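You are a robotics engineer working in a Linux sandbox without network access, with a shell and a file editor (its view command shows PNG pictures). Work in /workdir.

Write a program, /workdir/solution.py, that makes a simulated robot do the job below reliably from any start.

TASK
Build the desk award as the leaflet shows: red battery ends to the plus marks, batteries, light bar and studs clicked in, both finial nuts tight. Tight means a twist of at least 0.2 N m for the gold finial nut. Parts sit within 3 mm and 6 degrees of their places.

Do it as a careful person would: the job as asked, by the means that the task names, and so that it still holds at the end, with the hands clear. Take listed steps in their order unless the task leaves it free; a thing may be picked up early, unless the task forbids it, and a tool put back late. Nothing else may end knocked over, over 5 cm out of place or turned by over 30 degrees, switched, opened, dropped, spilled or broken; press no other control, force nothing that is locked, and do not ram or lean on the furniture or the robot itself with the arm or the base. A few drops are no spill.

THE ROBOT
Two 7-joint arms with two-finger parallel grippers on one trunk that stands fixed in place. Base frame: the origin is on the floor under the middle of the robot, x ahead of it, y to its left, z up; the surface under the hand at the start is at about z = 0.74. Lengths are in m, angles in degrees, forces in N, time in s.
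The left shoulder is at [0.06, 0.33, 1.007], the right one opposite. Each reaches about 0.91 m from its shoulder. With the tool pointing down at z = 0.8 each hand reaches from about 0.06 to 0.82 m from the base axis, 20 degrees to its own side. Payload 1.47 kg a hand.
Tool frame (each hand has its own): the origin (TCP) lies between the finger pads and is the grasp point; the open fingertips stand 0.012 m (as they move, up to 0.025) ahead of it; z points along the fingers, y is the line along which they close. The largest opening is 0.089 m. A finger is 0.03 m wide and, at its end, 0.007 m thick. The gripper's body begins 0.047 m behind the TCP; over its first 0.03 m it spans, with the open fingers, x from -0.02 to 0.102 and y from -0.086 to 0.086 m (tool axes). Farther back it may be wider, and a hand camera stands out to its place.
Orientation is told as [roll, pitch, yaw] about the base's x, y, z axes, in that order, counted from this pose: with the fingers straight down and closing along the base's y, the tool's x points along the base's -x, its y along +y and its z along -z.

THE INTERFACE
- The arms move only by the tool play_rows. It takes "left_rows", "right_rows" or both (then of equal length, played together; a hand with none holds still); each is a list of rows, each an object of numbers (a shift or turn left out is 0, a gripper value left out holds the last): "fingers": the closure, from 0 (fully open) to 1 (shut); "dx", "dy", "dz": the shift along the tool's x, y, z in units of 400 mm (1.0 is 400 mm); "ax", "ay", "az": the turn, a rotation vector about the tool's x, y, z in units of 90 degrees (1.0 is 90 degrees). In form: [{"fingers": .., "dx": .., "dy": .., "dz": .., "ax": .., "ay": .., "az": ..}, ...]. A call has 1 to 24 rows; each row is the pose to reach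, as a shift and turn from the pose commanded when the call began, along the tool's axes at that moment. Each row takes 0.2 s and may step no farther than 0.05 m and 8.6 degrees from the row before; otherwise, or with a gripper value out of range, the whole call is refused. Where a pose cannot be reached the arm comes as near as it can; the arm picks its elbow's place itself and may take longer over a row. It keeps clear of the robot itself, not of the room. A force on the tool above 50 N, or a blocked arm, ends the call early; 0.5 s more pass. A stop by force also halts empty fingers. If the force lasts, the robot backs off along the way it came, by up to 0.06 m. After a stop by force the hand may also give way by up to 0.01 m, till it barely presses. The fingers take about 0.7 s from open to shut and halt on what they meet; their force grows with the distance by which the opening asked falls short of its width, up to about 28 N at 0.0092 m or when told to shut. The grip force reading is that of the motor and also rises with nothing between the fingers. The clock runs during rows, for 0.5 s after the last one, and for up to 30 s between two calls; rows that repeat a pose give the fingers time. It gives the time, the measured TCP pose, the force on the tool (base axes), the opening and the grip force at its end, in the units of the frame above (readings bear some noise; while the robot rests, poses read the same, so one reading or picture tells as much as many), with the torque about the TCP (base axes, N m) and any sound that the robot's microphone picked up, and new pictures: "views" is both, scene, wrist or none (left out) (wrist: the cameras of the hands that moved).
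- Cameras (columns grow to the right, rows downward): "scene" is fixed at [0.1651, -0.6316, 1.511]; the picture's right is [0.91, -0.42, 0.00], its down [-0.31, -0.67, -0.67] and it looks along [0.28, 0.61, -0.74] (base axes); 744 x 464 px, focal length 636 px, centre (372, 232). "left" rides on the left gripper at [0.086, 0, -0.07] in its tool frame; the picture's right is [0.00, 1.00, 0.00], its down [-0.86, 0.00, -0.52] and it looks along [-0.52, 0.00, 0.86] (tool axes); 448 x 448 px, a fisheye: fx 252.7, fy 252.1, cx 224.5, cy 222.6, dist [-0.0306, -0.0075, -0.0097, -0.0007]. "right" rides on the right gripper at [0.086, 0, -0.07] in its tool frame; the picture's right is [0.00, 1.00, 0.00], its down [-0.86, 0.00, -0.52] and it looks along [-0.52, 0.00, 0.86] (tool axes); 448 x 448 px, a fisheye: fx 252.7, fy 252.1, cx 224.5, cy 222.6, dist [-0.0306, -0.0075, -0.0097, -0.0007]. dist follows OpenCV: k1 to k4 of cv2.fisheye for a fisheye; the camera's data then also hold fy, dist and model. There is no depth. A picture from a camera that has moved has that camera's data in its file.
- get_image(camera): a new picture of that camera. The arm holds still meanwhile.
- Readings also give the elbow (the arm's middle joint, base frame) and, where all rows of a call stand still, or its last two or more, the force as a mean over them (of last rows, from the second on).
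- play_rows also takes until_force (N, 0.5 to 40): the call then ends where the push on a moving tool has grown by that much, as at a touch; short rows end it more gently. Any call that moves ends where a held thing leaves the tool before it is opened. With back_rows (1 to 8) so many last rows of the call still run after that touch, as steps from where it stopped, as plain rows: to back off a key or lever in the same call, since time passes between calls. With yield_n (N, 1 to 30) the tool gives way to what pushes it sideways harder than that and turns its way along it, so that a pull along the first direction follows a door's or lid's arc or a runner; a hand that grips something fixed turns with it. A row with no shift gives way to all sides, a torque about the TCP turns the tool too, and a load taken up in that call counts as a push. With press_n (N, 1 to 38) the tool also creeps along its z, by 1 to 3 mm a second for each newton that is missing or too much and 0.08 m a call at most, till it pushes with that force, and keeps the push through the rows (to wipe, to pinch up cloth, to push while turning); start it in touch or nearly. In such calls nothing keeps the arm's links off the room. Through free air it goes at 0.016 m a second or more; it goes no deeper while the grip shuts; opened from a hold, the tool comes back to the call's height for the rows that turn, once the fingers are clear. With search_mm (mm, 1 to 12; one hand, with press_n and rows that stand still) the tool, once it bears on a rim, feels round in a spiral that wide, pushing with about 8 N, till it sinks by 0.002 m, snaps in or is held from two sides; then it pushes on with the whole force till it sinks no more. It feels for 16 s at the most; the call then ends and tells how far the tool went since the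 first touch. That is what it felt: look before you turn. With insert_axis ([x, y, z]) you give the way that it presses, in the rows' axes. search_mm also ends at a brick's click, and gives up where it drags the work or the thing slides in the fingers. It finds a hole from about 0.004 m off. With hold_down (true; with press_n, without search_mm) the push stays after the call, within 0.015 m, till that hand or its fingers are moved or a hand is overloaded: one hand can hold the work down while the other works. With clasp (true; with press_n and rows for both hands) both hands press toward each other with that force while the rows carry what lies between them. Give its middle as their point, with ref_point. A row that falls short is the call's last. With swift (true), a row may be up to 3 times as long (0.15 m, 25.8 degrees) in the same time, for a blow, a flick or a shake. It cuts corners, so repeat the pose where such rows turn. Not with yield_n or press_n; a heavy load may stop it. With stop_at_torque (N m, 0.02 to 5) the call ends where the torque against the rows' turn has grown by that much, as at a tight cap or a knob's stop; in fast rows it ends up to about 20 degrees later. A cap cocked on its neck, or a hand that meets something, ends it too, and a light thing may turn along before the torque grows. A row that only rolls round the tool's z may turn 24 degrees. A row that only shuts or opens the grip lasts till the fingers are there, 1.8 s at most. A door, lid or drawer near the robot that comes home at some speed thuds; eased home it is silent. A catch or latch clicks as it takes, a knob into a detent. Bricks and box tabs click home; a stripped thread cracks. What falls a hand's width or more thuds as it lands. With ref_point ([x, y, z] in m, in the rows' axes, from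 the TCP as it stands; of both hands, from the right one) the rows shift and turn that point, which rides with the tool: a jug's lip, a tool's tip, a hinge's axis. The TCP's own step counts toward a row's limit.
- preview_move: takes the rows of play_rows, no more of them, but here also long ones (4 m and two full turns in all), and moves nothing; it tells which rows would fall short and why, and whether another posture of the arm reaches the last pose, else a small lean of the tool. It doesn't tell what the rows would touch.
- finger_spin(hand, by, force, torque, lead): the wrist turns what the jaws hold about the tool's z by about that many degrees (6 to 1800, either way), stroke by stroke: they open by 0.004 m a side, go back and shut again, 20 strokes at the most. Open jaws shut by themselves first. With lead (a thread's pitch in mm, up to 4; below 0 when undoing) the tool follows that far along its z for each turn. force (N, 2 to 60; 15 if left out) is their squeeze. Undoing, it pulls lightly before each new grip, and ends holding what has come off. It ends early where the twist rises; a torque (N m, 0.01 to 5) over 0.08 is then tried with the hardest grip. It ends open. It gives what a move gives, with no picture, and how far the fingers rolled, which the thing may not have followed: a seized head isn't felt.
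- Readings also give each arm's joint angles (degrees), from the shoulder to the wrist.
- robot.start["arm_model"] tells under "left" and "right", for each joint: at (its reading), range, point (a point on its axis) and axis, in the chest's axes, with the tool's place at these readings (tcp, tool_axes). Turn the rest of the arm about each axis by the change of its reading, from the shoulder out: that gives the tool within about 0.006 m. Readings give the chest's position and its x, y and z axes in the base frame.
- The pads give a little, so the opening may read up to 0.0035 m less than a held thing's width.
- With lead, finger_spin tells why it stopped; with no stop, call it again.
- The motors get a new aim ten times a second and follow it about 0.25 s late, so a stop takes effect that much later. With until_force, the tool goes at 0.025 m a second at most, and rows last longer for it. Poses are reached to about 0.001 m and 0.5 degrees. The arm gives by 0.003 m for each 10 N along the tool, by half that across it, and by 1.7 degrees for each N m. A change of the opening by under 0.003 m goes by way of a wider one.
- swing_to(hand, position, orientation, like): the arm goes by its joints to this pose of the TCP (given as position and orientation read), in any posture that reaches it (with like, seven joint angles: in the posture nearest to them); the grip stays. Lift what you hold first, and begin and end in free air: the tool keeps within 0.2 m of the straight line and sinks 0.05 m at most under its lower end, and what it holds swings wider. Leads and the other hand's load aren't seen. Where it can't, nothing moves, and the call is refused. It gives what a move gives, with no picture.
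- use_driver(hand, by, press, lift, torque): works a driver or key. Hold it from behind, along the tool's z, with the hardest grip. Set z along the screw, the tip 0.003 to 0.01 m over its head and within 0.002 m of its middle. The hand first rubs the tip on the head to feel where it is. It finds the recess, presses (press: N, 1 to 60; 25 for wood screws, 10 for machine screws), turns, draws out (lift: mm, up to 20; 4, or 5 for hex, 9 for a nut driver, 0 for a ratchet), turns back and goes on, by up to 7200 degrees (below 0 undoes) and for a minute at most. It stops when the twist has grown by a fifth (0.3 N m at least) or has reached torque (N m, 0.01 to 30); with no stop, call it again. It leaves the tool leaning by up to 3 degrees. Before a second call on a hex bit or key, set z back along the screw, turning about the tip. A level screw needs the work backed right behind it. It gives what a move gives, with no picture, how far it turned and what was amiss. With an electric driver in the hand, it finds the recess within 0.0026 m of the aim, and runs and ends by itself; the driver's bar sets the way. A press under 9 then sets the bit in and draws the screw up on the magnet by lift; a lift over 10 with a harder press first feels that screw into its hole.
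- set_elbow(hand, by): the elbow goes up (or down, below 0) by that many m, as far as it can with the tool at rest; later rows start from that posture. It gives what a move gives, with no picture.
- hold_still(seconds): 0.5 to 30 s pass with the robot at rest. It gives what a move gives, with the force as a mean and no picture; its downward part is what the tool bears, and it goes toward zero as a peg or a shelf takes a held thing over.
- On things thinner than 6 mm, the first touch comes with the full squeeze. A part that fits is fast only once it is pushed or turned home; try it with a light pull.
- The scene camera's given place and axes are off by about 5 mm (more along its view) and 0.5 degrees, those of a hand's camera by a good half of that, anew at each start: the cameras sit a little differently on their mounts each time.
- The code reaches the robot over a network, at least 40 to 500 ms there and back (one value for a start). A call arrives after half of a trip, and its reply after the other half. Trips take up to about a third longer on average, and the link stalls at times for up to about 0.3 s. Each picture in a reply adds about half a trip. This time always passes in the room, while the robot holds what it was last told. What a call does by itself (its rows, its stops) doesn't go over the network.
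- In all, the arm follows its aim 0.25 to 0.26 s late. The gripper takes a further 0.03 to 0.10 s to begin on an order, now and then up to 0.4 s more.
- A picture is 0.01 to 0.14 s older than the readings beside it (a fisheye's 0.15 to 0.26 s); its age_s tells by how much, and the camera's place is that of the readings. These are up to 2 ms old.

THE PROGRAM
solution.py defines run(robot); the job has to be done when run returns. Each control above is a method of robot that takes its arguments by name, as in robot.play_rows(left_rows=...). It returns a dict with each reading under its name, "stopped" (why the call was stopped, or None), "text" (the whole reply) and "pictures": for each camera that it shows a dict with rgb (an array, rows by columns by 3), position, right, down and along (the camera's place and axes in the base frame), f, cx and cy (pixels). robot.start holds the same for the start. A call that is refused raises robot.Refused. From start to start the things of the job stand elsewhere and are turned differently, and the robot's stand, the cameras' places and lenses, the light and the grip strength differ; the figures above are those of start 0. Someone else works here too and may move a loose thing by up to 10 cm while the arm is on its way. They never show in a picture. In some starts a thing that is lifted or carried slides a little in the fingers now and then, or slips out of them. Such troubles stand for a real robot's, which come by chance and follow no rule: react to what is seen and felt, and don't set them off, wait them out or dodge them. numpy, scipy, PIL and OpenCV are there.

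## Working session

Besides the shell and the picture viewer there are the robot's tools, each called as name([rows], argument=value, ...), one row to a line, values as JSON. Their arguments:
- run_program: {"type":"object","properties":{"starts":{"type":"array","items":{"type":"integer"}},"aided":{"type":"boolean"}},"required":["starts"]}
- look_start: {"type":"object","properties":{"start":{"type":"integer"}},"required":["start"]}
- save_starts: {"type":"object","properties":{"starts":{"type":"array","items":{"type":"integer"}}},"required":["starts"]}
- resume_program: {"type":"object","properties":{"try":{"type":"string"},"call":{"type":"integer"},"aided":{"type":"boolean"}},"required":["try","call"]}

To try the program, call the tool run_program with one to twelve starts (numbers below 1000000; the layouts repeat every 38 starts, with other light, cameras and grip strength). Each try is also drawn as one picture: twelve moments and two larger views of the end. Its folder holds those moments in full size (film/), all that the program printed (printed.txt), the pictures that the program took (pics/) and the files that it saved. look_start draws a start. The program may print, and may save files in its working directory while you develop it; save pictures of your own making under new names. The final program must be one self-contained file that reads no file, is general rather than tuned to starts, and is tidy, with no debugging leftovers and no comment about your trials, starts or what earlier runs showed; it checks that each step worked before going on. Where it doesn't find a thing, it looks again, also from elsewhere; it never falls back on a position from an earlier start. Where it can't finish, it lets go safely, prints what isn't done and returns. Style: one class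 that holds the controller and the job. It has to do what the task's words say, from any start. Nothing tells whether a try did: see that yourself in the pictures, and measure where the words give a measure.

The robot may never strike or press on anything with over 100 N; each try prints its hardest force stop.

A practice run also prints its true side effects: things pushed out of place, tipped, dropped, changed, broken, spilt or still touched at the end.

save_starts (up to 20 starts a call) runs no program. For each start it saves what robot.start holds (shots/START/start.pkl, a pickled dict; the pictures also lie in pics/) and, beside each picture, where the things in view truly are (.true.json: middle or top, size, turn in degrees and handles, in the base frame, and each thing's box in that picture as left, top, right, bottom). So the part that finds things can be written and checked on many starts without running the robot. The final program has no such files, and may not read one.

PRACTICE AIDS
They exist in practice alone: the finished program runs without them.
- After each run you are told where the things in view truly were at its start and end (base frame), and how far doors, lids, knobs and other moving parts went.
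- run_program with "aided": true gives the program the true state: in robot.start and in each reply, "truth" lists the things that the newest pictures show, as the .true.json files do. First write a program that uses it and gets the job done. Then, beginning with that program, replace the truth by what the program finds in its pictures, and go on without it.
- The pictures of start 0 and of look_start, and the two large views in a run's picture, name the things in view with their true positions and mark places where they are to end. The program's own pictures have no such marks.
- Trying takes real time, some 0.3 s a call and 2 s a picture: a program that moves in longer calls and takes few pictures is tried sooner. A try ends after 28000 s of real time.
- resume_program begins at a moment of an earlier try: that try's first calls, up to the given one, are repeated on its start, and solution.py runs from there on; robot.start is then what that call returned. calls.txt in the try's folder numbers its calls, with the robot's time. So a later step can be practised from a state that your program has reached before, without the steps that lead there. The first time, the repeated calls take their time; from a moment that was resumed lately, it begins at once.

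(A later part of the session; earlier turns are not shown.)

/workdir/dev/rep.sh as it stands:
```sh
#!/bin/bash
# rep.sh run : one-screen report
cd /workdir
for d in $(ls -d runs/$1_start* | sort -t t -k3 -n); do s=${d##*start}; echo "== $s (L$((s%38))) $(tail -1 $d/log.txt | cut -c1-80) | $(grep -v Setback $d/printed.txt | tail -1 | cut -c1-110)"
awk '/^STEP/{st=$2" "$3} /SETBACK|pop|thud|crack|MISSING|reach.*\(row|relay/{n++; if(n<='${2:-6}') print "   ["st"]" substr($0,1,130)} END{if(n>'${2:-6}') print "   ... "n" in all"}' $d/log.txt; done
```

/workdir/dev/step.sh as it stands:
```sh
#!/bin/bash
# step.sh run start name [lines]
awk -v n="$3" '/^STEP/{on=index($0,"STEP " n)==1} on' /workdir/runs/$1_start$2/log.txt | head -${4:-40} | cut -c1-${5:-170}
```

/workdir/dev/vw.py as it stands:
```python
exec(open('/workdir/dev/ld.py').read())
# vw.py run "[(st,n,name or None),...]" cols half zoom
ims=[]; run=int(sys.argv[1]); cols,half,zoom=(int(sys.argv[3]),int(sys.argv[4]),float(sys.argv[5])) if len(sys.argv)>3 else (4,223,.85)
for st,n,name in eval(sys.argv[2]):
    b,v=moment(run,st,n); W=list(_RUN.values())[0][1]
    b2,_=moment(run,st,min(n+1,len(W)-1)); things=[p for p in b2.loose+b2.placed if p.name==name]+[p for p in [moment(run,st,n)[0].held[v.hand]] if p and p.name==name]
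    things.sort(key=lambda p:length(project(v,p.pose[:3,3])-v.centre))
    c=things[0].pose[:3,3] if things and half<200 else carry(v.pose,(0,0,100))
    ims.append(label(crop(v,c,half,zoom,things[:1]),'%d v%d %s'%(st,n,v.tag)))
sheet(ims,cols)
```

run_program(starts=[162,164,170,159,163,174,175,171,155,182,189,158], aided=true)

```text
start 162: the program ran to its end; ended at 322 s after 131 calls; force stops 0; side effects: none; picture: runs/020_start162/film.png
truly, at the start (base frame, m): maple battery cover middle [0.27, 0.23, 0.76], turned -90.0 degrees; grooved maple pillar middle [0.505, -0.21, 0.809], turned -90.0 degrees; grooved maple pillar middle [0.505, -0.28, 0.809], turned 90.0 degrees; blue play panel middle [0.499, 0.23, 0.784], turned -90.0 degrees; walnut middle rail middle [0.391, 0.208, 0.755], turned 86.0 degrees; gold name panel middle [0.578, 0.202, 0.759], turned 67.0 degrees; walnut top beam middle [0.303, -0.02, 0.756], turned -90.0 degrees; gold star crest middle [0.45, -0.35, 0.78], turned -90.0 degrees; green battery cell middle [0.202, -0.324, 0.747], turned 103.0 degrees; green battery cell middle [0.233, -0.258, 0.756], turned -143.0 degrees; green battery cell middle [0.384, -0.429, 0.747], turned -145.0 degrees; blue star stud middle [0.36, -0.361, 0.754], turned -30.0 degrees; blue star stud middle [0.343, -0.176, 0.754], turned -19.0 degrees; blue star stud middle [0.376, -0.25, 0.754], turned 91.0 degrees; gold finial nut middle [0.2, -0.186, 0.758], turned 131.0 degrees; gold finial nut middle [0.504, -0.45, 0.754], turned -33.0 degrees
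truly, at the end (base frame, m): maple battery cover middle [0.27, 0.23, 0.76], turned -90.0 degrees; grooved maple pillar middle [0.505, -0.21, 0.809], turned -90.0 degrees; grooved maple pillar middle [0.505, -0.28, 0.809], turned 90.0 degrees; blue play panel middle [0.499, 0.23, 0.784], turned -90.0 degrees; walnut middle rail middle [0.391, 0.208, 0.755], turned 86.0 degrees; gold name panel middle [0.578, 0.202, 0.759], turned 67.0 degrees; walnut top beam middle [0.303, -0.02, 0.756], turned -90.0 degrees; gold star crest middle [0.45, -0.35, 0.78], turned -90.0 degrees; green battery cell middle [0.202, -0.324, 0.747], turned 103.0 degrees; green battery cell middle [0.399, 0.037, 0.77], turned -90.0 degrees; green battery cell middle [0.399, -0.02, 0.77], turned -90.0 degrees; blue star stud middle [0.36, -0.361, 0.754], turned -30.0 degrees; blue star stud middle [0.343, -0.176, 0.754], turned -19.0 degrees; blue star stud middle [0.376, -0.25, 0.754], turned 91.0 degrees; gold finial nut middle [0.2, -0.186, 0.758], turned 131.0 degrees; gold finial nut middle [0.504, -0.45, 0.754], turned -33.0 degrees
Stopped: the right arm falls short. Not done: battery, cover, stud, stud, stud, light bar, pillar, pillar, blue panel, rail, name panel, beam, crest, nut, nut.

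start 164: the program ran to its end; ended at 1193 s after 533 calls; force stops 0; side effects: none; picture: runs/020_start164/film.png
truly, at the start (base frame, m): maple battery cover middle [0.32, 0.33, 0.76], turned -90.0 degrees; grooved maple pillar middle [0.555, -0.11, 0.809], turned -90.0 degrees; grooved maple pillar middle [0.555, -0.18, 0.809], turned 90.0 degrees; blue play panel middle [0.549, 0.33, 0.784], turned -90.0 degrees; walnut middle rail middle [0.416, 0.288, 0.755], turned 109.0 degrees; gold name panel middle [0.244, 0.356, 0.746], turned -101.0 degrees; walnut top beam middle [0.353, 0.08, 0.756], turned -90.0 degrees; gold star crest middle [0.5, -0.25, 0.78], turned -90.0 degrees; green battery cell middle [0.339, -0.043, 0.756], turned -3.0 degrees; green battery cell middle [0.483, -0.061, 0.756], turned -162.0 degrees; green battery cell middle [0.284, -0.297, 0.747], turned 179.0 degrees; blue star stud middle [0.272, -0.001, 0.754], turned 26.0 degrees; blue star stud middle [0.338, -0.119, 0.754], turned 94.0 degrees; blue star stud middle [0.465, -0.285, 0.754], turned 2.0 degrees; gold finial nut middle [0.333, -0.346, 0.754], turned 105.0 degrees; gold finial nut middle [0.462, -0.221, 0.763], turned 26.0 degrees
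truly, at the end (base frame, m): maple battery cover middle [0.449, 0.08, 0.785], turned 90.0 degrees; grooved maple pillar middle [0.506, 0.155, 0.834], turned -92.0 degrees; grooved maple pillar middle [0.506, 0.005, 0.834], turned 92.0 degrees; blue play panel middle [0.505, 0.08, 0.824], turned -90.0 degrees; walnut middle rail middle [0.505, 0.081, 0.866], turned 90.0 degrees; gold name panel middle [0.243, 0.356, 0.745], turned -101.0 degrees; walnut top beam middle [0.353, 0.075, 0.756], turned -90.0 degrees; gold star crest middle [0.5, -0.25, 0.78], turned -90.0 degrees; blue star stud middle [0.449, 0.08, 0.797], turned 54.0 degrees; blue star stud middle [0.449, 0.03, 0.797], turned 126.0 degrees; blue star stud middle [0.449, 0.13, 0.797], turned 53.0 degrees; gold finial nut middle [0.333, -0.346, 0.754], turned 105.0 degrees; gold finial nut middle [0.462, -0.221, 0.763], turned 27.0 degrees; white light bar middle [0.506, 0.08, 0.781], turned -90.0 degrees
Stopped: the left arm falls short. Not done: name panel, beam, crest, nut, nut.

start 170: the program ran to its end; ended at 971 s after 426 calls; force stops 1, the hardest at 50 N; side effects: none; picture: runs/020_start170/film.png
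truly, at the start (base frame, m): maple battery cover middle [0.27, 0.23, 0.76], turned -90.0 degrees; grooved maple pillar middle [0.505, -0.21, 0.809], turned -90.0 degrees; grooved maple pillar middle [0.505, -0.28, 0.809], turned 90.0 degrees; blue play panel middle [0.499, 0.23, 0.784], turned -90.0 degrees; walnut middle rail middle [0.583, 0.248, 0.755], turned 27.0 degrees; gold name panel middle [0.358, 0.215, 0.759], turned 106.0 degrees; walnut top beam middle [0.318, -0.018, 0.756], turned 79.0 degrees; gold star crest middle [0.45, -0.35, 0.78], turned -90.0 degrees; green battery cell middle [0.28, -0.169, 0.756], turned 28.0 degrees; green battery cell middle [0.496, -0.379, 0.756], turned -4.0 degrees; green battery cell middle [0.279, -0.392, 0.755], turned -105.0 degrees; blue star stud middle [0.199, -0.153, 0.745], turned 105.0 degrees; blue star stud middle [0.199, -0.218, 0.745], turned 153.0 degrees; blue star stud middle [0.403, -0.264, 0.754], turned -120.0 degrees; gold finial nut middle [0.452, -0.213, 0.763], turned -36.0 degrees; gold finial nut middle [0.358, -0.379, 0.763], turned -20.0 degrees
truly, at the end (base frame, m): maple battery cover middle [0.399, -0.021, 0.785], turned -90.0 degrees; grooved maple pillar middle [0.505, -0.21, 0.809], turned -90.0 degrees; grooved maple pillar middle [0.505, -0.28, 0.809], turned 90.0 degrees; gold name panel middle [0.358, 0.215, 0.759], turned 106.0 degrees; walnut top beam middle [0.318, -0.018, 0.756], turned 79.0 degrees; gold star crest middle [0.45, -0.35, 0.78], turned -90.0 degrees; blue star stud middle [0.399, 0.029, 0.797], turned -162.0 degrees; blue star stud middle [0.399, -0.071, 0.797], turned -90.0 degrees; blue star stud middle [0.399, -0.021, 0.797], turned -22.0 degrees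; gold finial nut middle [0.452, -0.213, 0.763], turned -36.0 degrees; gold finial nut middle [0.358, -0.379, 0.763], turned -20.0 degrees; white light bar middle [0.455, -0.021, 0.783], turned -90.0 degrees
Stopped: the fingers have not closed on the light bar. Not done: light bar, pillar, pillar, blue panel, rail, name panel, beam, crest, nut, nut.

start 159: the program ran to its end; ended at 1382 s after 541 calls; force stops 0; side effects: none; picture: runs/020_start159/film.png
truly, at the start (base frame, m): maple battery cover middle [0.37, 0.23, 0.76], turned -90.0 degrees; grooved maple pillar middle [0.605, -0.21, 0.809], turned -90.0 degrees; grooved maple pillar middle [0.605, -0.28, 0.809], turned 90.0 degrees; blue play panel middle [0.599, 0.23, 0.784], turned -90.0 degrees; walnut middle rail middle [0.465, 0.23, 0.755], turned -90.0 degrees; gold name panel middle [0.693, 0.261, 0.759], turned -106.0 degrees; walnut top beam middle [0.403, -0.02, 0.756], turned -90.0 degrees; gold star crest middle [0.55, -0.35, 0.78], turned -90.0 degrees; green battery cell middle [0.355, -0.215, 0.756], turned -90.0 degrees; green battery cell middle [0.448, -0.455, 0.747], turned 139.0 degrees; green battery cell middle [0.458, -0.281, 0.756], turned -65.0 degrees; blue star stud middle [0.309, -0.396, 0.75], turned -64.0 degrees; blue star stud middle [0.542, -0.197, 0.754], turned 171.0 degrees; blue star stud middle [0.303, -0.323, 0.75], turned 117.0 degrees; gold finial nut middle [0.419, -0.388, 0.763], turned -54.0 degrees; gold finial nut middle [0.426, -0.158, 0.763], turned 68.0 degrees
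truly, at the end (base frame, m): maple battery cover middle [0.499, -0.02, 0.785], turned -90.0 degrees; grooved maple pillar middle [0.557, 0.055, 0.834], turned -90.0 degrees; grooved maple pillar middle [0.556, -0.095, 0.834], turned 88.0 degrees; blue play panel middle [0.556, -0.019, 0.824], turned -90.0 degrees; walnut middle rail middle [0.556, -0.02, 0.866], turned -90.0 degrees; walnut top beam middle [0.556, -0.02, 0.901], turned -90.0 degrees; gold star crest middle [0.556, -0.019, 0.929], turned 90.0 degrees; blue star stud middle [0.499, -0.02, 0.797], turned 52.0 degrees; blue star stud middle [0.499, 0.03, 0.797], turned -163.0 degrees; blue star stud middle [0.499, -0.07, 0.797], turned -166.0 degrees; gold finial nut middle [0.556, 0.055, 0.922], turned -25.0 degrees; gold finial nut middle [0.556, -0.095, 0.922], turned 58.0 degrees; white light bar middle [0.556, -0.02, 0.781], turned -90.0 degrees
The award is built.

start 163: the program ran to its end; ended at 1503 s after 506 calls; force stops 0; side effects: none; picture: runs/020_start163/film.png
truly, at the start (base frame, m): maple battery cover middle [0.427, 0.208, 0.76], turned -101.0 degrees; grooved maple pillar middle [0.605, -0.26, 0.809], turned -90.0 degrees; grooved maple pillar middle [0.605, -0.33, 0.809], turned 90.0 degrees; blue play panel middle [0.599, 0.18, 0.784], turned -90.0 degrees; walnut middle rail middle [0.676, 0.225, 0.755], turned 144.0 degrees; gold name panel middle [0.508, 0.14, 0.759], turned -80.0 degrees; walnut top beam middle [0.403, -0.07, 0.756], turned -90.0 degrees; gold star crest middle [0.55, -0.4, 0.78], turned -90.0 degrees; green battery cell middle [0.503, -0.398, 0.756], turned 48.0 degrees; green battery cell middle [0.338, -0.141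, 0.756], turned 32.0 degrees; green battery cell middle [0.417, -0.262, 0.756], turned -169.0 degrees; blue star stud middle [0.389, -0.377, 0.754], turned -49.0 degrees; blue star stud middle [0.353, -0.447, 0.751], turned -64.0 degrees; blue star stud middle [0.575, -0.479, 0.745], turned 8.0 degrees; gold finial nut middle [0.35, -0.191, 0.763], turned 71.0 degrees; gold finial nut middle [0.401, -0.206, 0.763], turned 123.0 degrees
truly, at the end (base frame, m): maple battery cover middle [0.5, -0.07, 0.785], turned -90.0 degrees; grooved maple pillar middle [0.557, 0.005, 0.834], turned -90.0 degrees; grooved maple pillar middle [0.556, -0.145, 0.834], turned 91.0 degrees; blue play panel middle [0.555, -0.07, 0.824], turned -90.0 degrees; walnut middle rail middle [0.556, -0.07, 0.866], turned 90.0 degrees; gold name panel middle [0.556, -0.07, 0.882], turned -90.0 degrees; walnut top beam middle [0.556, -0.071, 0.901], turned -90.0 degrees; gold star crest middle [0.556, -0.071, 0.929], turned 90.0 degrees; blue star stud middle [0.5, -0.02, 0.797], turned -19.0 degrees; blue star stud middle [0.499, -0.12, 0.797], turned -18.0 degrees; blue star stud middle [0.5, -0.07, 0.797], turned 53.0 degrees; gold finial nut middle [0.556, 0.005, 0.922], turned 63.0 degrees; gold finial nut middle [0.556, -0.145, 0.922], turned 123.0 degrees; white light bar middle [0.556, -0.07, 0.781], turned -90.0 degrees
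The award is built.

start 174: the program ran to its end; ended at 1357 s after 502 calls; force stops 0; side effects: none; picture: runs/020_start174/film.png
truly, at the start (base frame, m): maple battery cover middle [0.37, 0.23, 0.76], turned -90.0 degrees; grooved maple pillar middle [0.605, -0.21, 0.809], turned -90.0 degrees; grooved maple pillar middle [0.605, -0.28, 0.809], turned 90.0 degrees; blue play panel middle [0.599, 0.23, 0.784], turned -90.0 degrees; walnut middle rail middle [0.693, 0.17, 0.755], turned 24.0 degrees; gold name panel middle [0.478, 0.238, 0.759], turned -117.0 degrees; walnut top beam middle [0.403, -0.02, 0.756], turned -90.0 degrees; gold star crest middle [0.55, -0.35, 0.78], turned -90.0 degrees; green battery cell middle [0.343, -0.18, 0.756], turned -171.0 degrees; green battery cell middle [0.554, -0.27, 0.756], turned -79.0 degrees; green battery cell middle [0.399, -0.389, 0.756], turned -170.0 degrees; blue star stud middle [0.382, -0.298, 0.754], turned -157.0 degrees; blue star stud middle [0.389, -0.437, 0.745], turned 136.0 degrees; blue star stud middle [0.323, -0.077, 0.754], turned 76.0 degrees; gold finial nut middle [0.521, -0.413, 0.754], turned 42.0 degrees; gold finial nut middle [0.537, -0.208, 0.763], turned -27.0 degrees
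truly, at the end (base frame, m): maple battery cover middle [0.5, -0.02, 0.785], turned -90.0 degrees; grooved maple pillar middle [0.557, 0.055, 0.834], turned -89.0 degrees; grooved maple pillar middle [0.557, -0.095, 0.834], turned 89.0 degrees; blue play panel middle [0.556, -0.02, 0.824], turned -90.0 degrees; walnut middle rail middle [0.556, -0.02, 0.866], turned -90.0 degrees; walnut top beam middle [0.557, -0.021, 0.901], turned -90.0 degrees; blue star stud middle [0.5, -0.07, 0.797], turned -163.0 degrees; blue star stud middle [0.5, -0.02, 0.797], turned -163.0 degrees; blue star stud middle [0.5, 0.03, 0.797], turned 54.0 degrees; gold finial nut middle [0.556, -0.095, 0.922], turned 136.0 degrees; gold finial nut middle [0.557, 0.055, 0.922], turned -16.0 degrees; white light bar middle [0.557, -0.02, 0.781], turned 90.0 degrees
The award is built.

start 175: the program ran to its end; ended at 1218 s after 453 calls; force stops 0; side effects: none; picture: runs/020_start175/film.png
truly, at the start (base frame, m): maple battery cover middle [0.32, 0.18, 0.76], turned -90.0 degrees; grooved maple pillar middle [0.555, -0.26, 0.809], turned -90.0 degrees; grooved maple pillar middle [0.555, -0.33, 0.809], turned 90.0 degrees; blue play panel middle [0.549, 0.18, 0.784], turned -90.0 degrees; walnut middle rail middle [0.241, 0.099, 0.748], turned -84.0 degrees; gold name panel middle [0.645, 0.14, 0.759], turned -131.0 degrees; walnut top beam middle [0.353, -0.07, 0.756], turned -90.0 degrees; gold star crest middle [0.5, -0.4, 0.78], turned -90.0 degrees; green battery cell middle [0.267, -0.223, 0.756], turned 103.0 degrees; green battery cell middle [0.285, -0.485, 0.747], turned -51.0 degrees; green battery cell middle [0.468, -0.454, 0.753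], turned 98.0 degrees; blue star stud middle [0.397, -0.4, 0.754], turned -64.0 degrees; blue star stud middle [0.302, -0.36, 0.754], turned 111.0 degrees; blue star stud middle [0.594, -0.487, 0.745], turned -64.0 degrees; gold finial nut middle [0.433, -0.305, 0.763], turned -67.0 degrees; gold finial nut middle [0.371, -0.216, 0.763], turned 173.0 degrees
truly, at the end (base frame, m): maple battery cover middle [0.45, -0.071, 0.785], turned -90.0 degrees; grooved maple pillar middle [0.507, 0.005, 0.834], turned -89.0 degrees; grooved maple pillar middle [0.507, -0.146, 0.834], turned 90.0 degrees; blue play panel middle [0.506, -0.071, 0.824], turned -90.0 degrees; walnut middle rail middle [0.507, -0.07, 0.866], turned 90.0 degrees; gold name panel middle [0.506, -0.07, 0.882], turned 90.0 degrees; walnut top beam middle [0.507, -0.07, 0.901], turned -90.0 degrees; gold star crest middle [0.507, -0.07, 0.929], turned 90.0 degrees; blue star stud middle [0.45, -0.071, 0.797], turned -18.0 degrees; blue star stud middle [0.45, -0.121, 0.797], turned 125.0 degrees; blue star stud middle [0.45, -0.021, 0.797], turned -18.0 degrees; gold finial nut middle [0.506, 0.005, 0.922], turned -18.0 degrees; gold finial nut middle [0.506, -0.145, 0.922], turned 117.0 degrees; white light bar middle [0.506, -0.07, 0.781], turned -90.0 degrees
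The award is built.

start 171: the program ran to its end; ended at 1517 s after 527 calls; force stops 0; side effects: none; picture: runs/020_start171/film.png
truly, at the start (base frame, m): maple battery cover middle [0.42, 0.38, 0.76], turned -90.0 degrees; grooved maple pillar middle [0.655, -0.06, 0.809], turned -90.0 degrees; grooved maple pillar middle [0.655, -0.13, 0.809], turned 90.0 degrees; blue play panel middle [0.649, 0.38, 0.784], turned -90.0 degrees; walnut middle rail middle [0.754, 0.283, 0.755], turned 133.0 degrees; gold name panel middle [0.565, 0.335, 0.759], turned -87.0 degrees; walnut top beam middle [0.453, 0.13, 0.756], turned -90.0 degrees; gold star crest middle [0.6, -0.2, 0.78], turned -90.0 degrees; green battery cell middle [0.57, -0.17, 0.756], turned 94.0 degrees; green battery cell middle [0.609, -0.023, 0.756], turned -175.0 degrees; green battery cell middle [0.546, -0.046, 0.756], turned -46.0 degrees; blue star stud middle [0.367, 0.121, 0.754], turned 32.0 degrees; blue star stud middle [0.36, -0.195, 0.752], turned 173.0 degrees; blue star stud middle [0.354, -0.047, 0.752], turned 100.0 degrees; gold finial nut middle [0.53, -0.276, 0.754], turned -173.0 degrees; gold finial nut middle [0.494, -0.331, 0.754], turned 103.0 degrees
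truly, at the end (base frame, m): maple battery cover middle [0.55, 0.13, 0.785], turned 90.0 degrees; grooved maple pillar middle [0.606, 0.205, 0.834], turned -90.0 degrees; grooved maple pillar middle [0.607, 0.055, 0.834], turned 90.0 degrees; blue play panel middle [0.606, 0.13, 0.824], turned -89.0 degrees; walnut top beam middle [0.606, 0.13, 0.901], turned -90.0 degrees; gold star crest middle [0.605, 0.131, 0.929], turned -90.0 degrees; blue star stud middle [0.55, 0.13, 0.797], turned 54.0 degrees; blue star stud middle [0.55, 0.18, 0.797], turned 53.0 degrees; blue star stud middle [0.55, 0.08, 0.797], turned 126.0 degrees; gold finial nut middle [0.606, 0.206, 0.922], turned -151.0 degrees; gold finial nut middle [0.606, 0.056, 0.922], turned 128.0 degrees; white light bar middle [0.606, 0.131, 0.781], turned 90.0 degrees
The award is built.

start 155: the program ran to its end; ended at 1462 s after 500 calls; force stops 0; side effects: none; picture: runs/020_start155/film.png
truly, at the start (base frame, m): maple battery cover middle [0.27, 0.38, 0.76], turned -90.0 degrees; grooved maple pillar middle [0.505, -0.06, 0.809], turned -90.0 degrees; grooved maple pillar middle [0.505, -0.13, 0.809], turned 90.0 degrees; blue play panel middle [0.499, 0.38, 0.784], turned -90.0 degrees; walnut middle rail middle [0.424, 0.273, 0.755], turned -4.0 degrees; gold name panel middle [0.559, 0.3, 0.759], turned 82.0 degrees; walnut top beam middle [0.303, 0.13, 0.756], turned -90.0 degrees; gold star crest middle [0.45, -0.2, 0.78], turned -90.0 degrees; green battery cell middle [0.303, -0.006, 0.756], turned 40.0 degrees; green battery cell middle [0.285, -0.222, 0.756], turned 1.0 degrees; green battery cell middle [0.201, -0.2, 0.747], turned -87.0 degrees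; blue star stud middle [0.224, -0.139, 0.754], turned 95.0 degrees; blue star stud middle [0.208, -0.046, 0.751], turned 149.0 degrees; blue star stud middle [0.27, -0.289, 0.745], turned 111.0 degrees; gold finial nut middle [0.447, -0.024, 0.763], turned 5.0 degrees; gold finial nut middle [0.301, -0.127, 0.763], turned 68.0 degrees
truly, at the end (base frame, m): maple battery cover middle [0.4, 0.13, 0.785], turned 90.0 degrees; grooved maple pillar middle [0.457, 0.205, 0.834], turned -91.0 degrees; grooved maple pillar middle [0.456, 0.055, 0.834], turned 90.0 degrees; blue play panel middle [0.456, 0.13, 0.824], turned -90.0 degrees; walnut middle rail middle [0.456, 0.13, 0.866], turned -90.0 degrees; gold name panel middle [0.456, 0.13, 0.882], turned -90.0 degrees; walnut top beam middle [0.456, 0.129, 0.901], turned -90.0 degrees; gold star crest middle [0.456, 0.129, 0.929], turned -90.0 degrees; blue star stud middle [0.4, 0.13, 0.797], turned 126.0 degrees; blue star stud middle [0.4, 0.08, 0.797], turned -83.0 degrees; blue star stud middle [0.4, 0.18, 0.797], turned 125.0 degrees; gold finial nut middle [0.457, 0.205, 0.922], turned -84.0 degrees; gold finial nut middle [0.457, 0.055, 0.922], turned 23.0 degrees; white light bar middle [0.457, 0.13, 0.781], turned 90.0 degrees
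The award is built.

start 182: the program ran to its end; ended at 1347 s after 560 calls; force stops 0; side effects: none; picture: runs/020_start182/film.png
truly, at the start (base frame, m): maple battery cover middle [0.356, 0.327, 0.757], turned -94.0 degrees; grooved maple pillar middle [0.505, -0.21, 0.809], turned -90.0 degrees; grooved maple pillar middle [0.505, -0.28, 0.809], turned 90.0 degrees; blue play panel middle [0.499, 0.23, 0.784], turned -90.0 degrees; walnut middle rail middle [0.578, 0.283, 0.755], turned -148.0 degrees; gold name panel middle [0.281, 0.325, 0.759], turned -77.0 degrees; walnut top beam middle [0.303, -0.02, 0.756], turned -90.0 degrees; gold star crest middle [0.45, -0.35, 0.78], turned -90.0 degrees; green battery cell middle [0.39, -0.367, 0.756], turned -52.0 degrees; green battery cell middle [0.302, -0.172, 0.756], turned 100.0 degrees; green battery cell middle [0.37, -0.438, 0.747], turned -1.0 degrees; blue star stud middle [0.424, -0.233, 0.754], turned -98.0 degrees; blue star stud middle [0.512, -0.4, 0.752], turned -157.0 degrees; blue star stud middle [0.244, -0.114, 0.754], turned 43.0 degrees; gold finial nut middle [0.246, -0.357, 0.763], turned 108.0 degrees; gold finial nut middle [0.253, -0.213, 0.763], turned -61.0 degrees
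truly, at the end (base frame, m): maple battery cover middle [0.4, -0.02, 0.785], turned 90.0 degrees; grooved maple pillar middle [0.456, 0.055, 0.834], turned -90.0 degrees; grooved maple pillar middle [0.456, -0.096, 0.834], turned 90.0 degrees; blue play panel middle [0.455, -0.021, 0.824], turned -90.0 degrees; walnut middle rail middle [0.457, -0.021, 0.866], turned 90.0 degrees; walnut top beam middle [0.456, -0.02, 0.901], turned -90.0 degrees; blue star stud middle [0.4, -0.02, 0.797], turned -18.0 degrees; blue star stud middle [0.399, -0.07, 0.797], turned -162.0 degrees; blue star stud middle [0.4, 0.03, 0.797], turned 54.0 degrees; gold finial nut middle [0.456, -0.095, 0.922], turned -127.0 degrees; white light bar middle [0.456, -0.02, 0.781], turned -90.0 degrees
The award is built.

start 189: the program ran to its end; ended at 1523 s after 489 calls; force stops 0; side effects: none; picture: runs/020_start189/film.png
truly, at the start (base frame, m): maple battery cover middle [0.27, 0.33, 0.76], turned -90.0 degrees; grooved maple pillar middle [0.505, -0.11, 0.809], turned -90.0 degrees; grooved maple pillar middle [0.505, -0.18, 0.809], turned 90.0 degrees; blue play panel middle [0.499, 0.33, 0.784], turned -90.0 degrees; walnut middle rail middle [0.35, 0.382, 0.755], turned -100.0 degrees; gold name panel middle [0.41, 0.367, 0.759], turned 80.0 degrees; walnut top beam middle [0.303, 0.08, 0.756], turned -90.0 degrees; gold star crest middle [0.45, -0.25, 0.78], turned -90.0 degrees; green battery cell middle [0.413, -0.136, 0.756], turned 155.0 degrees; green battery cell middle [0.315, -0.062, 0.756], turned -7.0 degrees; green battery cell middle [0.282, -0.266, 0.756], turned 157.0 degrees; blue star stud middle [0.209, -0.269, 0.751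], turned -54.0 degrees; blue star stud middle [0.509, -0.068, 0.754], turned -107.0 degrees; blue star stud middle [0.238, -0.012, 0.754], turned -61.0 degrees; gold finial nut middle [0.594, 0.184, 0.763], turned -155.0 degrees; gold finial nut middle [0.202, -0.221, 0.758], turned 29.0 degrees
truly, at the end (base frame, m): maple battery cover middle [0.399, 0.08, 0.785], turned -90.0 degrees; grooved maple pillar middle [0.456, 0.155, 0.834], turned -89.0 degrees; grooved maple pillar middle [0.456, 0.005, 0.834], turned 90.0 degrees; blue play panel middle [0.455, 0.08, 0.824], turned -90.0 degrees; walnut middle rail middle [0.456, 0.08, 0.866], turned 90.0 degrees; gold name panel middle [0.456, 0.08, 0.882], turned -90.0 degrees; walnut top beam middle [0.456, 0.079, 0.901], turned -90.0 degrees; gold star crest middle [0.456, 0.08, 0.929], turned -90.0 degrees; blue star stud middle [0.399, 0.03, 0.797], turned -162.0 degrees; blue star stud middle [0.399, 0.13, 0.797], turned -90.0 degrees; blue star stud middle [0.399, 0.08, 0.797], turned -17.0 degrees; gold finial nut middle [0.456, 0.155, 0.922], turned -127.0 degrees; gold finial nut middle [0.456, 0.005, 0.922], turned 31.0 degrees; white light bar middle [0.456, 0.08, 0.781], turned -90.0 degrees
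The award is built.

start 158: the program ran to its end; ended at 1423 s after 488 calls; force stops 0; side effects: none; picture: runs/020_start158/film.png
truly, at the start (base frame, m): maple battery cover middle [0.479, 0.255, 0.76], turned -94.0 degrees; grooved maple pillar middle [0.605, -0.21, 0.809], turned -90.0 degrees; grooved maple pillar middle [0.605, -0.28, 0.809], turned 90.0 degrees; blue play panel middle [0.599, 0.23, 0.784], turned -90.0 degrees; walnut middle rail middle [0.646, 0.215, 0.755], turned 78.0 degrees; gold name panel middle [0.294, 0.109, 0.75], turned -90.0 degrees; walnut top beam middle [0.403, -0.02, 0.756], turned -90.0 degrees; gold star crest middle [0.55, -0.35, 0.78], turned -90.0 degrees; green battery cell middle [0.43, -0.217, 0.756], turned -15.0 degrees; green battery cell middle [0.589, -0.382, 0.756], turned 55.0 degrees; green battery cell middle [0.313, -0.349, 0.756], turned -179.0 degrees; blue star stud middle [0.322, -0.304, 0.754], turned 149.0 degrees; blue star stud middle [0.427, -0.263, 0.754], turned -164.0 degrees; blue star stud middle [0.302, -0.243, 0.745], turned -61.0 degrees; gold finial nut middle [0.531, -0.442, 0.754], turned -79.0 degrees; gold finial nut middle [0.409, -0.149, 0.763], turned 70.0 degrees
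truly, at the end (base frame, m): maple battery cover middle [0.5, -0.02, 0.785], turned -90.0 degrees; grooved maple pillar middle [0.557, 0.055, 0.834], turned -89.0 degrees; grooved maple pillar middle [0.557, -0.095, 0.834], turned 90.0 degrees; blue play panel middle [0.556, -0.02, 0.824], turned -90.0 degrees; walnut middle rail middle [0.557, -0.02, 0.866], turned -90.0 degrees; walnut top beam middle [0.557, -0.02, 0.901], turned -90.0 degrees; blue star stud middle [0.5, -0.07, 0.797], turned -19.0 degrees; gold finial nut middle [0.556, -0.095, 0.922], turned 61.0 degrees; white light bar middle [0.556, -0.02, 0.781], turned -90.0 degrees
The award is built.
```

```bash
cd /workdir; dev/rep.sh 020 5
```

```text
== 155 (L3) END 17 t1462 c500 v153 cpu76 | The award is built.
   [battery -57]  plan right relay 2.5 [201.0,-202.0,747.0] > [348.0,-378.0,747.0] lean [15.0,15.0] head [2.0,-30.0] grip [0.0,-2.0,20.0] [62, 59]
   [nut 75]   >> 399 stopped in row 10 (left hand): the held thing left the tool thud
   [nut 75]  SETBACK stopped in row 10 (left hand): the held thing left the tool; the commanded pose is now the measured one t868 c399 v132
   [nut -75]  plan right relay 6.3 [391.0,-124.0,763.0] > [292.0,28.0,768.0] lean [30.0,30.0] head [120.0,30.0] grip [-17.0,0.0,4.0] [44, 36]
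== 158 (L6) END 17 t1422 c488 v145 cpu77 | The award is built.
   [battery -57]  plan right relay 8.0 [430.0,-217.0,756.0] > [418.0,-336.0,756.0] lean [15.0,15.0] head [-15.0,0.0] grip [5.0,0.0,25.0] [21, 23]
== 159 (L7) END 17 t1381 c541 v147 cpu71 | The award is built.
   [battery -57]  plan right relay 3.1 [355.0,-216.0,756.0] > [390.0,-308.0,756.0] lean [0.0,0.0] head [0.0,-0.0] grip [0.0,0.0,19.0] [68, 59]
   [pillar 75]   >> 314  right hand out of reach, approached as far as the =row 8 (row 8: joint 1 at its end (1 is at the shoulder); short by 0.
   [pillar 75]   >> 315  right hand out of reach, approached as far as the =row 1 (row 1: joint 1 at its end (1 is at the shoulder); short by 0.
   [pillar 75]   >> 316  right hand out of reach, approached as far as the =row 1 (row 1: joint 1 at its end (1 is at the shoulder); short by 0.
   [pillar 75]   >> 317  right hand out of reach, approached as far as the =row 1 (row 1: joint 1 at its end (1 is at the shoulder); short by 0.
   ... 6 in all
== 162 (L10) END 2 t322 c131 v30 cpu60 | Stopped: the right arm falls short. Not done: battery, cover, stud, stud, stud, light bar, pillar, pillar, blu
   [battery -57]   >> 86  right hand out of reach, approached as far as the =row 24 (row 24: the arm would meet the robot's body; short by 0.01 m 
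   [battery -57]   >> 87  right hand out of reach, approached as far as the =row 1 (row 1: the arm would meet the robot's body; short by 0.011 m a
   [battery -57]  SETBACK the right arm falls short t224 c87 v30
   [battery -57]   >> 92  right hand out of reach, approached as far as the =row 23 (row 23: joint 2, 4 at its end (1 is at the shoulder); short b
   [battery -57]   >> 93  right hand out of reach, approached as far as the =row 1 (row 1: joint 2, 4 at its end (1 is at the shoulder); short by 
   ... 26 in all
== 163 (L11) END 17 t1503 c506 v152 cpu75 | The award is built.
   [battery -57]  plan right relay 5.9 [417.0,-262.0,756.0] > [460.0,-364.0,756.0] lean [27.0,15.0] head [101.0,30.0] grip [0.0,6.0,21.0] [68, 59]
   [light bar]  plan right relay 7.6 [551.0,-211.0,757.0] > [432.0,-350.0,757.0] lean [11.0,8.0] head [-5.0,0.0] grip [12.0,0.0,26.0] [22, 24]
   [light bar]  SETBACK the light bar is not between the fingers t573 c228 v74
   [light bar]  plan right relay 8.8 [581.0,-215.0,757.0] > [334.0,0.0,757.0] lean [11.0,8.0] head [-4.0,90.0] grip [21.0,0.0,26.0] [27, 24]
== 164 (L12) END 12 t1193 c533 v146 cpu85 | Stopped: the left arm falls short. Not done: name panel, beam, crest, nut, nut.
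   [battery 57]  plan right relay 2.9 [482.0,-62.0,756.0] > [488.0,-98.0,756.0] lean [12.0,0.0] head [18.0,30.0] grip [14.0,0.0,23.0] [26, 23]
   [battery 57]  SETBACK the battery has slipped out t253 c75 v31
   [battery -57]  plan right relay 1.8 [283.0,-299.0,747.0] > [404.0,-336.0,747.0] lean [15.0,15.0] head [89.0,-0.0] grip [0.0,2.0,20.0] [68, 59]
   [battery -57]  SETBACK the battery is not between the fingers t338 c111 v44
   [battery -57]  plan right relay 3.3 [283.0,-298.0,749.0] > [348.0,-56.0,756.0] lean [7.0,0.0] head [-92.0,90.0] grip [0.0,0.0,21.0] [68, 59]
   ... 54 in all
== 170 (L18) END 7 t971 c426 v122 cpu77 | Stopped: the fingers have not closed on the light bar. Not done: light bar, pillar, pillar, blue panel, rail, 
   [battery -57]  SETBACK stopped in row 1 (left hand): the held thing left the tool; the commanded pose is now the measured one t268 c105 v33
   [light bar]  SETBACK the light bar does not click in t642 c292 v82
   [light bar]  SETBACK the light bar does not sit in its place t688 c315 v89
   [light bar]  SETBACK the fingers have not closed on the light bar t733 c331 v94
   [light bar]  SETBACK the light bar is not between the fingers t756 c339 v97
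   ... 13 in all
== 171 (L19) END 17 t1516 c527 v167 cpu76 | The award is built.
   [battery -57]  plan right relay 1.4 [569.0,-170.0,756.0] > [404.0,14.0,756.0] lean [3.0,15.0] head [4.0,30.0] grip [0.0,2.0,20.0] [68, 59]
   [battery -57]  SETBACK stopped in row 15 (right hand): the held thing left the tool; the commanded pose is now the measured one t272 c96 v37
   [battery -57]  plan left relay 2.7 [438.0,-30.0,756.0] > [390.0,28.0,756.0] lean [3.0,15.0] head [-95.0,-0.0] grip [0.0,-6.0,21.0] [68, 59]
   [stud -50]  plan left relay 9.6 [355.0,-47.0,752.0] > [390.0,14.0,760.0] lean [46.0,13.0] head [-10.0,-36.0] grip [-11.0,21.0,8.0] [42, 33]
   [pillar 75]  SETBACK stopped in row 7 (left hand): the held thing left the tool; the commanded pose is now the measured one t702 c292 v97
   ... 6 in all
== 174 (L22) END 17 t1357 c502 v150 cpu80 | The award is built.
   [battery 57]  plan right relay 1.0 [345.0,-181.0,756.0] > [460.0,-322.0,756.0] lean [0.0,0.0] head [100.0,-0.0] grip [0.0,0.0,19.0] [68, 59]
   [battery -57]  plan right relay 0.0 [605.0,-281.0,809.0] > [460.0,-308.0,809.0] lean [0.0,0.0] head [1.0,-0.0] grip [0.0,0.0,51.0] [44, 35]
   [battery -57]  SETBACK the battery is not between the fingers t305 c123 v41
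== 175 (L23) END 17 t1217 c453 v143 cpu69 | The award is built.
== 182 (L30) END 17 t1347 c560 v151 cpu73 | The award is built.
   [stud -50]  plan right relay 8.6 [513.0,-400.0,751.0] > [348.0,-308.0,760.0] lean [13.0,41.0] head [94.0,-98.0] grip [-9.0,18.0,13.0] [42, 3
   [nut 75]   >> 452  right hand out of reach, approached as far as the =row 1 (row 1: the arm would meet the robot's body; short by 0.011 m 
   [nut 75]  SETBACK the right arm falls short t854 c452 v129
   [nut 75]   >> 461  right hand out of reach, approached as far as the =row 1 (row 1: the arm would meet the robot's body; short by 0.012 m 
   [nut 75]  SETBACK the right arm falls short t867 c461 v131
   ... 8 in all
== 189 (L37) END 17 t1522 c489 v151 cpu73 | The award is built.
   [stud -50]  plan right relay 9.2 [209.0,-269.0,752.0] > [348.0,-196.0,754.0] lean [11.0,45.0] head [-0.0,-90.0] grip [0.0,-8.0,24.0] [36, 33
   [nut 75]  plan left relay 2.1 [594.0,185.0,763.0] > [292.0,0.0,763.0] lean [15.0,15.0] head [-94.0,-60.0] grip [-6.0,0.0,17.0] [44, 36]
   [nut -75]  plan right relay 4.4 [201.0,-220.0,758.0] > [348.0,-210.0,763.0] lean [11.0,30.0] head [22.0,30.0] grip [-0.0,0.0,17.0] [44, 36]
```

```bash
cd /workdir; dev/step.sh 020 162 "battery -57" 14 200; echo; dev/step.sh 020 164 name 12 200; echo; dev/step.sh 020 170 light 24 170
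```

```text
STEP battery -57 t213 c83 v30 cpu40
   >> 86  right hand out of reach, approached as far as the =row 24 (row 24: the arm would meet the robot's body; short by 0.01 m and 6.0 degrees)
   >> 87  right hand out of reach, approached as far as the =row 1 (row 1: the arm would meet the robot's body; short by 0.011 m and 6.0 degrees)
  SETBACK the right arm falls short t224 c87 v30
   >> 92  right hand out of reach, approached as far as the =row 23 (row 23: joint 2, 4 at its end (1 is at the shoulder); short by 0.008 m and 5.0 degrees)
   >> 93  right hand out of reach, approached as far as the =row 1 (row 1: joint 2, 4 at its end (1 is at the shoulder); short by 0.008 m and 5.0 degrees)
  SETBACK the right arm falls short t242 c93 v30
   >> 98  right hand out of reach, approached as far as the =row 3 (row 3: joint 2, 4 at its end (1 is at the shoulder); short by 0.022 m and 6.0 degrees)
  SETBACK the right arm falls short t251 c98 v30
   >> 103  right hand out of reach, approached as far as the =row 1 (row 1: the arm would meet the robot's body; short by 0.004 m and 1.0 degrees)
  SETBACK the right arm falls short t260 c103 v30
   >> 106  right hand out of reach, approached as far as the =row 2 (row 2: the arm would meet the robot's body; short by 0.006 m and 1.0 degrees)
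  SETBACK the right arm falls short t266 c106 v30
   >> 109  right hand out of reach, approached as far as the =row 4 (row 4: the arm would meet the robot's body; short by 0.024 m and 0.0 degrees)

STEP name panel 0 t896 c375 v120 cpu68
  re name panel d[-1.7,-0.3,-0.2] y78 t108 s0.97 f0.68 err[-1.0,0.2,1.2] ty-101,106 v122
  re name panel d[-0.4,0.2,0.3] y78 t109 s0.90 f0.74 err[-1.4,0.4,1.5] ty-101,106 v124
  plan left offer 23.6 [242.0,356.0,746.0] > [420.0,0.0,1000.0] lean [12.0,46.0] head [77.0,177.0] grip [44.0,-25.0,0.0] [39, 30]
   >> 384  left hand out of reach, approached as far as the a=row 2 (row 2: the arm would meet the robot's body; short by 0.003 m and 0.0 degrees)
   >> 385  left hand out of reach, approached as far as the a=row 1 (row 1: the arm would meet the robot's body; short by 0.009 m and 0.0 degrees)
  reach short [-0.9,-1.0,19.5] F [-0.0,1.0,-0.0] c385
  SETBACK the left arm falls short t923 c385 v124
  re name panel d[0.1,-0.1,-0.1] y78 t109 s0.89 f0.72 err[-1.3,0.3,1.4] ty-101,106 v126
  plan left offer 25.1 [242.0,356.0,746.0] > [420.0,0.0,1000.0] lean [12.0,46.0] head [77.0,177.0] grip [44.0,-25.0,0.0] [39, 30]
   >> 396  left hand out of reach, approached as far as the a=row 1 (row 1: joint 2, 4 at its end (1 is at the shoulder); short by 0.007 m and 0.0 degrees)
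   >> 397  left hand out of reach, approached as far as the a=row 4 (row 4: the arm would meet the robot's body; short by 0.005 m and 0.0 degrees)

STEP light bar 0 t563 c258 v73 cpu54
  re light bar d[-0.2,0.4,-0.2] y163 t0 s0.39 f0.87  v75
  plan right fit 2.7 [298.0,-291.0,757.0] > [456.0,-21.0,781.0] lean [0.0,6.0] head [-16.0,90.0] grip [18.0,0.0,27.0] [33, 20]
  held w15.3 [0.0,0.0,1.0] t582 c267 v76
  gauge [-0.4,-1.3,0.4]  v76
  sink [1.7,0.6,7.0] F [0.0,1.0,0.0] c274
  press 10 {'search_mm': 3} [-0.5,-7.4,3.8] F [2.0,3.0,7.0] M [0.03,-0.04] c275
  sink [-0.5,-7.9,3.9] F [0.0,-1.0,1.0] c276
  check [0.7,0.7,1.1] [-2.0,-1.0,1.0] f0.55 s-0.02  v80
  press 14  [456.7,-19.9,816.4] F [-4.0,-2.0,13.0] M [-0.22,0.22] c287
  press 22  [456.8,-18.7,816.1] F [-7.0,-4.0,22.0] M [-0.38,0.36] c288
  press 30  [457.2,-17.8,816.1] F [-12.0,-5.0,30.0] M [-0.48,0.54] c289
  SETBACK the light bar does not click in t642 c292 v82
  re light bar d[-3.0,-9.0,2.1] y90 t6 s0.63 f0.88  v84
  plan left fit 5.8 [454.0,-29.0,784.0] > [456.0,-21.0,781.0] lean [7.0,6.0] head [-90.0,-90.0] grip [18.0,0.0,27.0] [33, 20]
  held w15.8 [-0.4,0.0,0.4] t671 c305 v85
  gauge [-0.1,-0.1,-0.1]  v85
  sink [0.1,-0.0,4.0] F [0.0,0.0,2.0] c311
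  check [-0.7,-0.5,-0.7] [0.0,-0.0,1.0] f0.16 s-0.76  v89
  SETBACK the light bar does not sit in its place t688 c315 v89
  re light bar d[-1.2,0.6,6.7] y-90 t90 s0.36 f0.35  v91
  re light bar d[0.9,-0.5,-0.5] y-90 t89 s0.64 f0.44  v93
  plan left offer 13.3 [455.0,-21.0,786.0] > [420.0,0.0,1000.0] lean [11.0,46.0] head [-90.0,3.0] grip [-34.0,-27.0,0.0] [34, 25]
  SETBACK the fingers have not closed on the light bar t733 c331 v94
```

```bash
cd /workdir; timeout 300 python dev/vw.py 20 "[(170,76,'light bar'),(170,78,'light bar'),(170,79,'light bar'),(170,83,'light bar'),(170,85,'light bar'),(170,86,'light bar'),(170,87,'light bar'),(170,88,'light bar'),(170,89,'light bar'),(170,90,'light bar'),(170,91,'light bar'),(170,92,'light bar')]" 4 130 1.25; dev/step.sh 020 170 light 60 130 | tail -36
```

```text
  SETBACK the light bar does not sit in its place t688 c315 v89
  re light bar d[-1.2,0.6,6.7] y-90 t90 s0.36 f0.35  v91
  re light bar d[0.9,-0.5,-0.5] y-90 t89 s0.64 f0.44  v93
  plan left offer 13.3 [455.0,-21.0,786.0] > [420.0,0.0,1000.0] lean [11.0,46.0] head [-90.0,3.0] grip [-34.0,-27.0,0.0] [34, 25]
  SETBACK the fingers have not closed on the light bar t733 c331 v94
  re light bar d[1.2,-0.3,-0.8] y90 t101 s0.36 f0.69  v96
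  plan right offer 11.6 [456.0,-22.0,786.0] > [420.0,0.0,1000.0] lean [14.0,46.0] head [91.0,-3.0] grip [34.0,-27.0,0.0] [23, 25]
  reach short [-0.2,0.0,-1.0] F [0.0,-0.0,0.0] c339
  SETBACK the light bar is not between the fingers t756 c339 v97
  re light bar d[-2.4,-0.9,0.9] y90 t89 s0.33 f0.49  v99
  plan left offer 14.8 [454.0,-23.0,786.0] > [420.0,0.0,1000.0] lean [11.0,46.0] head [-89.0,3.0] grip [-34.0,-27.0,0.0] [34, 25]
  SETBACK the light bar is not between the fingers t782 c349 v100
  re light bar d[-0.5,4.5,0.0] y89 t89 s0.40 f0.66  v102
  plan right offer 12.0 [453.0,-18.0,787.0] > [420.0,0.0,1000.0] lean [0.0,45.0] head [90.0,-0.0] grip [-45.0,24.0,0.0] [34, 25]
   >> 358 e tool passed its limit at 50 N (the readings are from after the stop)
  SETBACK stopped in row 7 (right hand): the force on the tool passed its limit at 50 N (the readings are from after the stop); th
  re light bar d[4.3,-3.3,-0.0] y-90 t89 s0.87 f0.58  v104
  plan left offer 16.3 [458.0,-21.0,786.0] > [420.0,0.0,1000.0] lean [11.0,46.0] head [-90.0,3.0] grip [-34.0,-27.0,0.0] [34, 25]
  SETBACK the light bar is not between the fingers t829 c367 v105
  re light bar d[-1.9,-0.1,0.0] y90 t89 s0.29 f0.48  v107
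  re light bar d[-0.5,0.1,-0.0] y89 t89 s0.26 f0.42  v109
  plan right offer 15.6 [455.0,-21.0,786.0] > [420.0,0.0,1000.0] lean [11.0,46.0] head [89.0,-3.0] grip [34.0,-27.0,0.0] [34, 25]
  SETBACK the light bar is not between the fingers t859 c379 v110
  re light bar d[0.2,0.2,-0.0] y89 t89 s0.50 f0.44  v112
  plan right offer 17.1 [455.0,-21.0,786.0] > [420.0,0.0,1000.0] lean [11.0,46.0] head [89.0,-3.0] grip [34.0,-27.0,0.0] [34, 25]
  SETBACK the light bar is not between the fingers t876 c388 v113
  re light bar d[-0.2,-0.7,0.0] y89 t89 s0.47 f0.40  v115
  plan left offer 17.8 [455.0,-22.0,786.0] > [420.0,0.0,1000.0] lean [11.0,46.0] head [-89.0,3.0] grip [-34.0,-27.0,0.0] [34, 25]
  SETBACK the fingers have not closed on the light bar t904 c399 v116
  re light bar d[-0.2,1.9,-0.0] y89 t89 s0.28 f0.40  v118
  plan right offer 18.6 [455.0,-20.0,786.0] > [420.0,0.0,1000.0] lean [11.0,46.0] head [89.0,-3.0] grip [34.0,-27.0,0.0] [34, 25]
  SETBACK the light bar is not between the fingers t932 c411 v119
  re light bar d[0.1,-2.4,0.0] y89 t90 s0.58 f0.44  v121
  plan left offer 19.3 [455.0,-22.0,786.0] > [420.0,0.0,1000.0] lean [11.0,46.0] head [-90.0,3.0] grip [-34.0,-27.0,0.0] [34, 25]
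  SETBACK the fingers have not closed on the light bar t961 c423 v122
END 7 t971 c426 v122 cpu77
```

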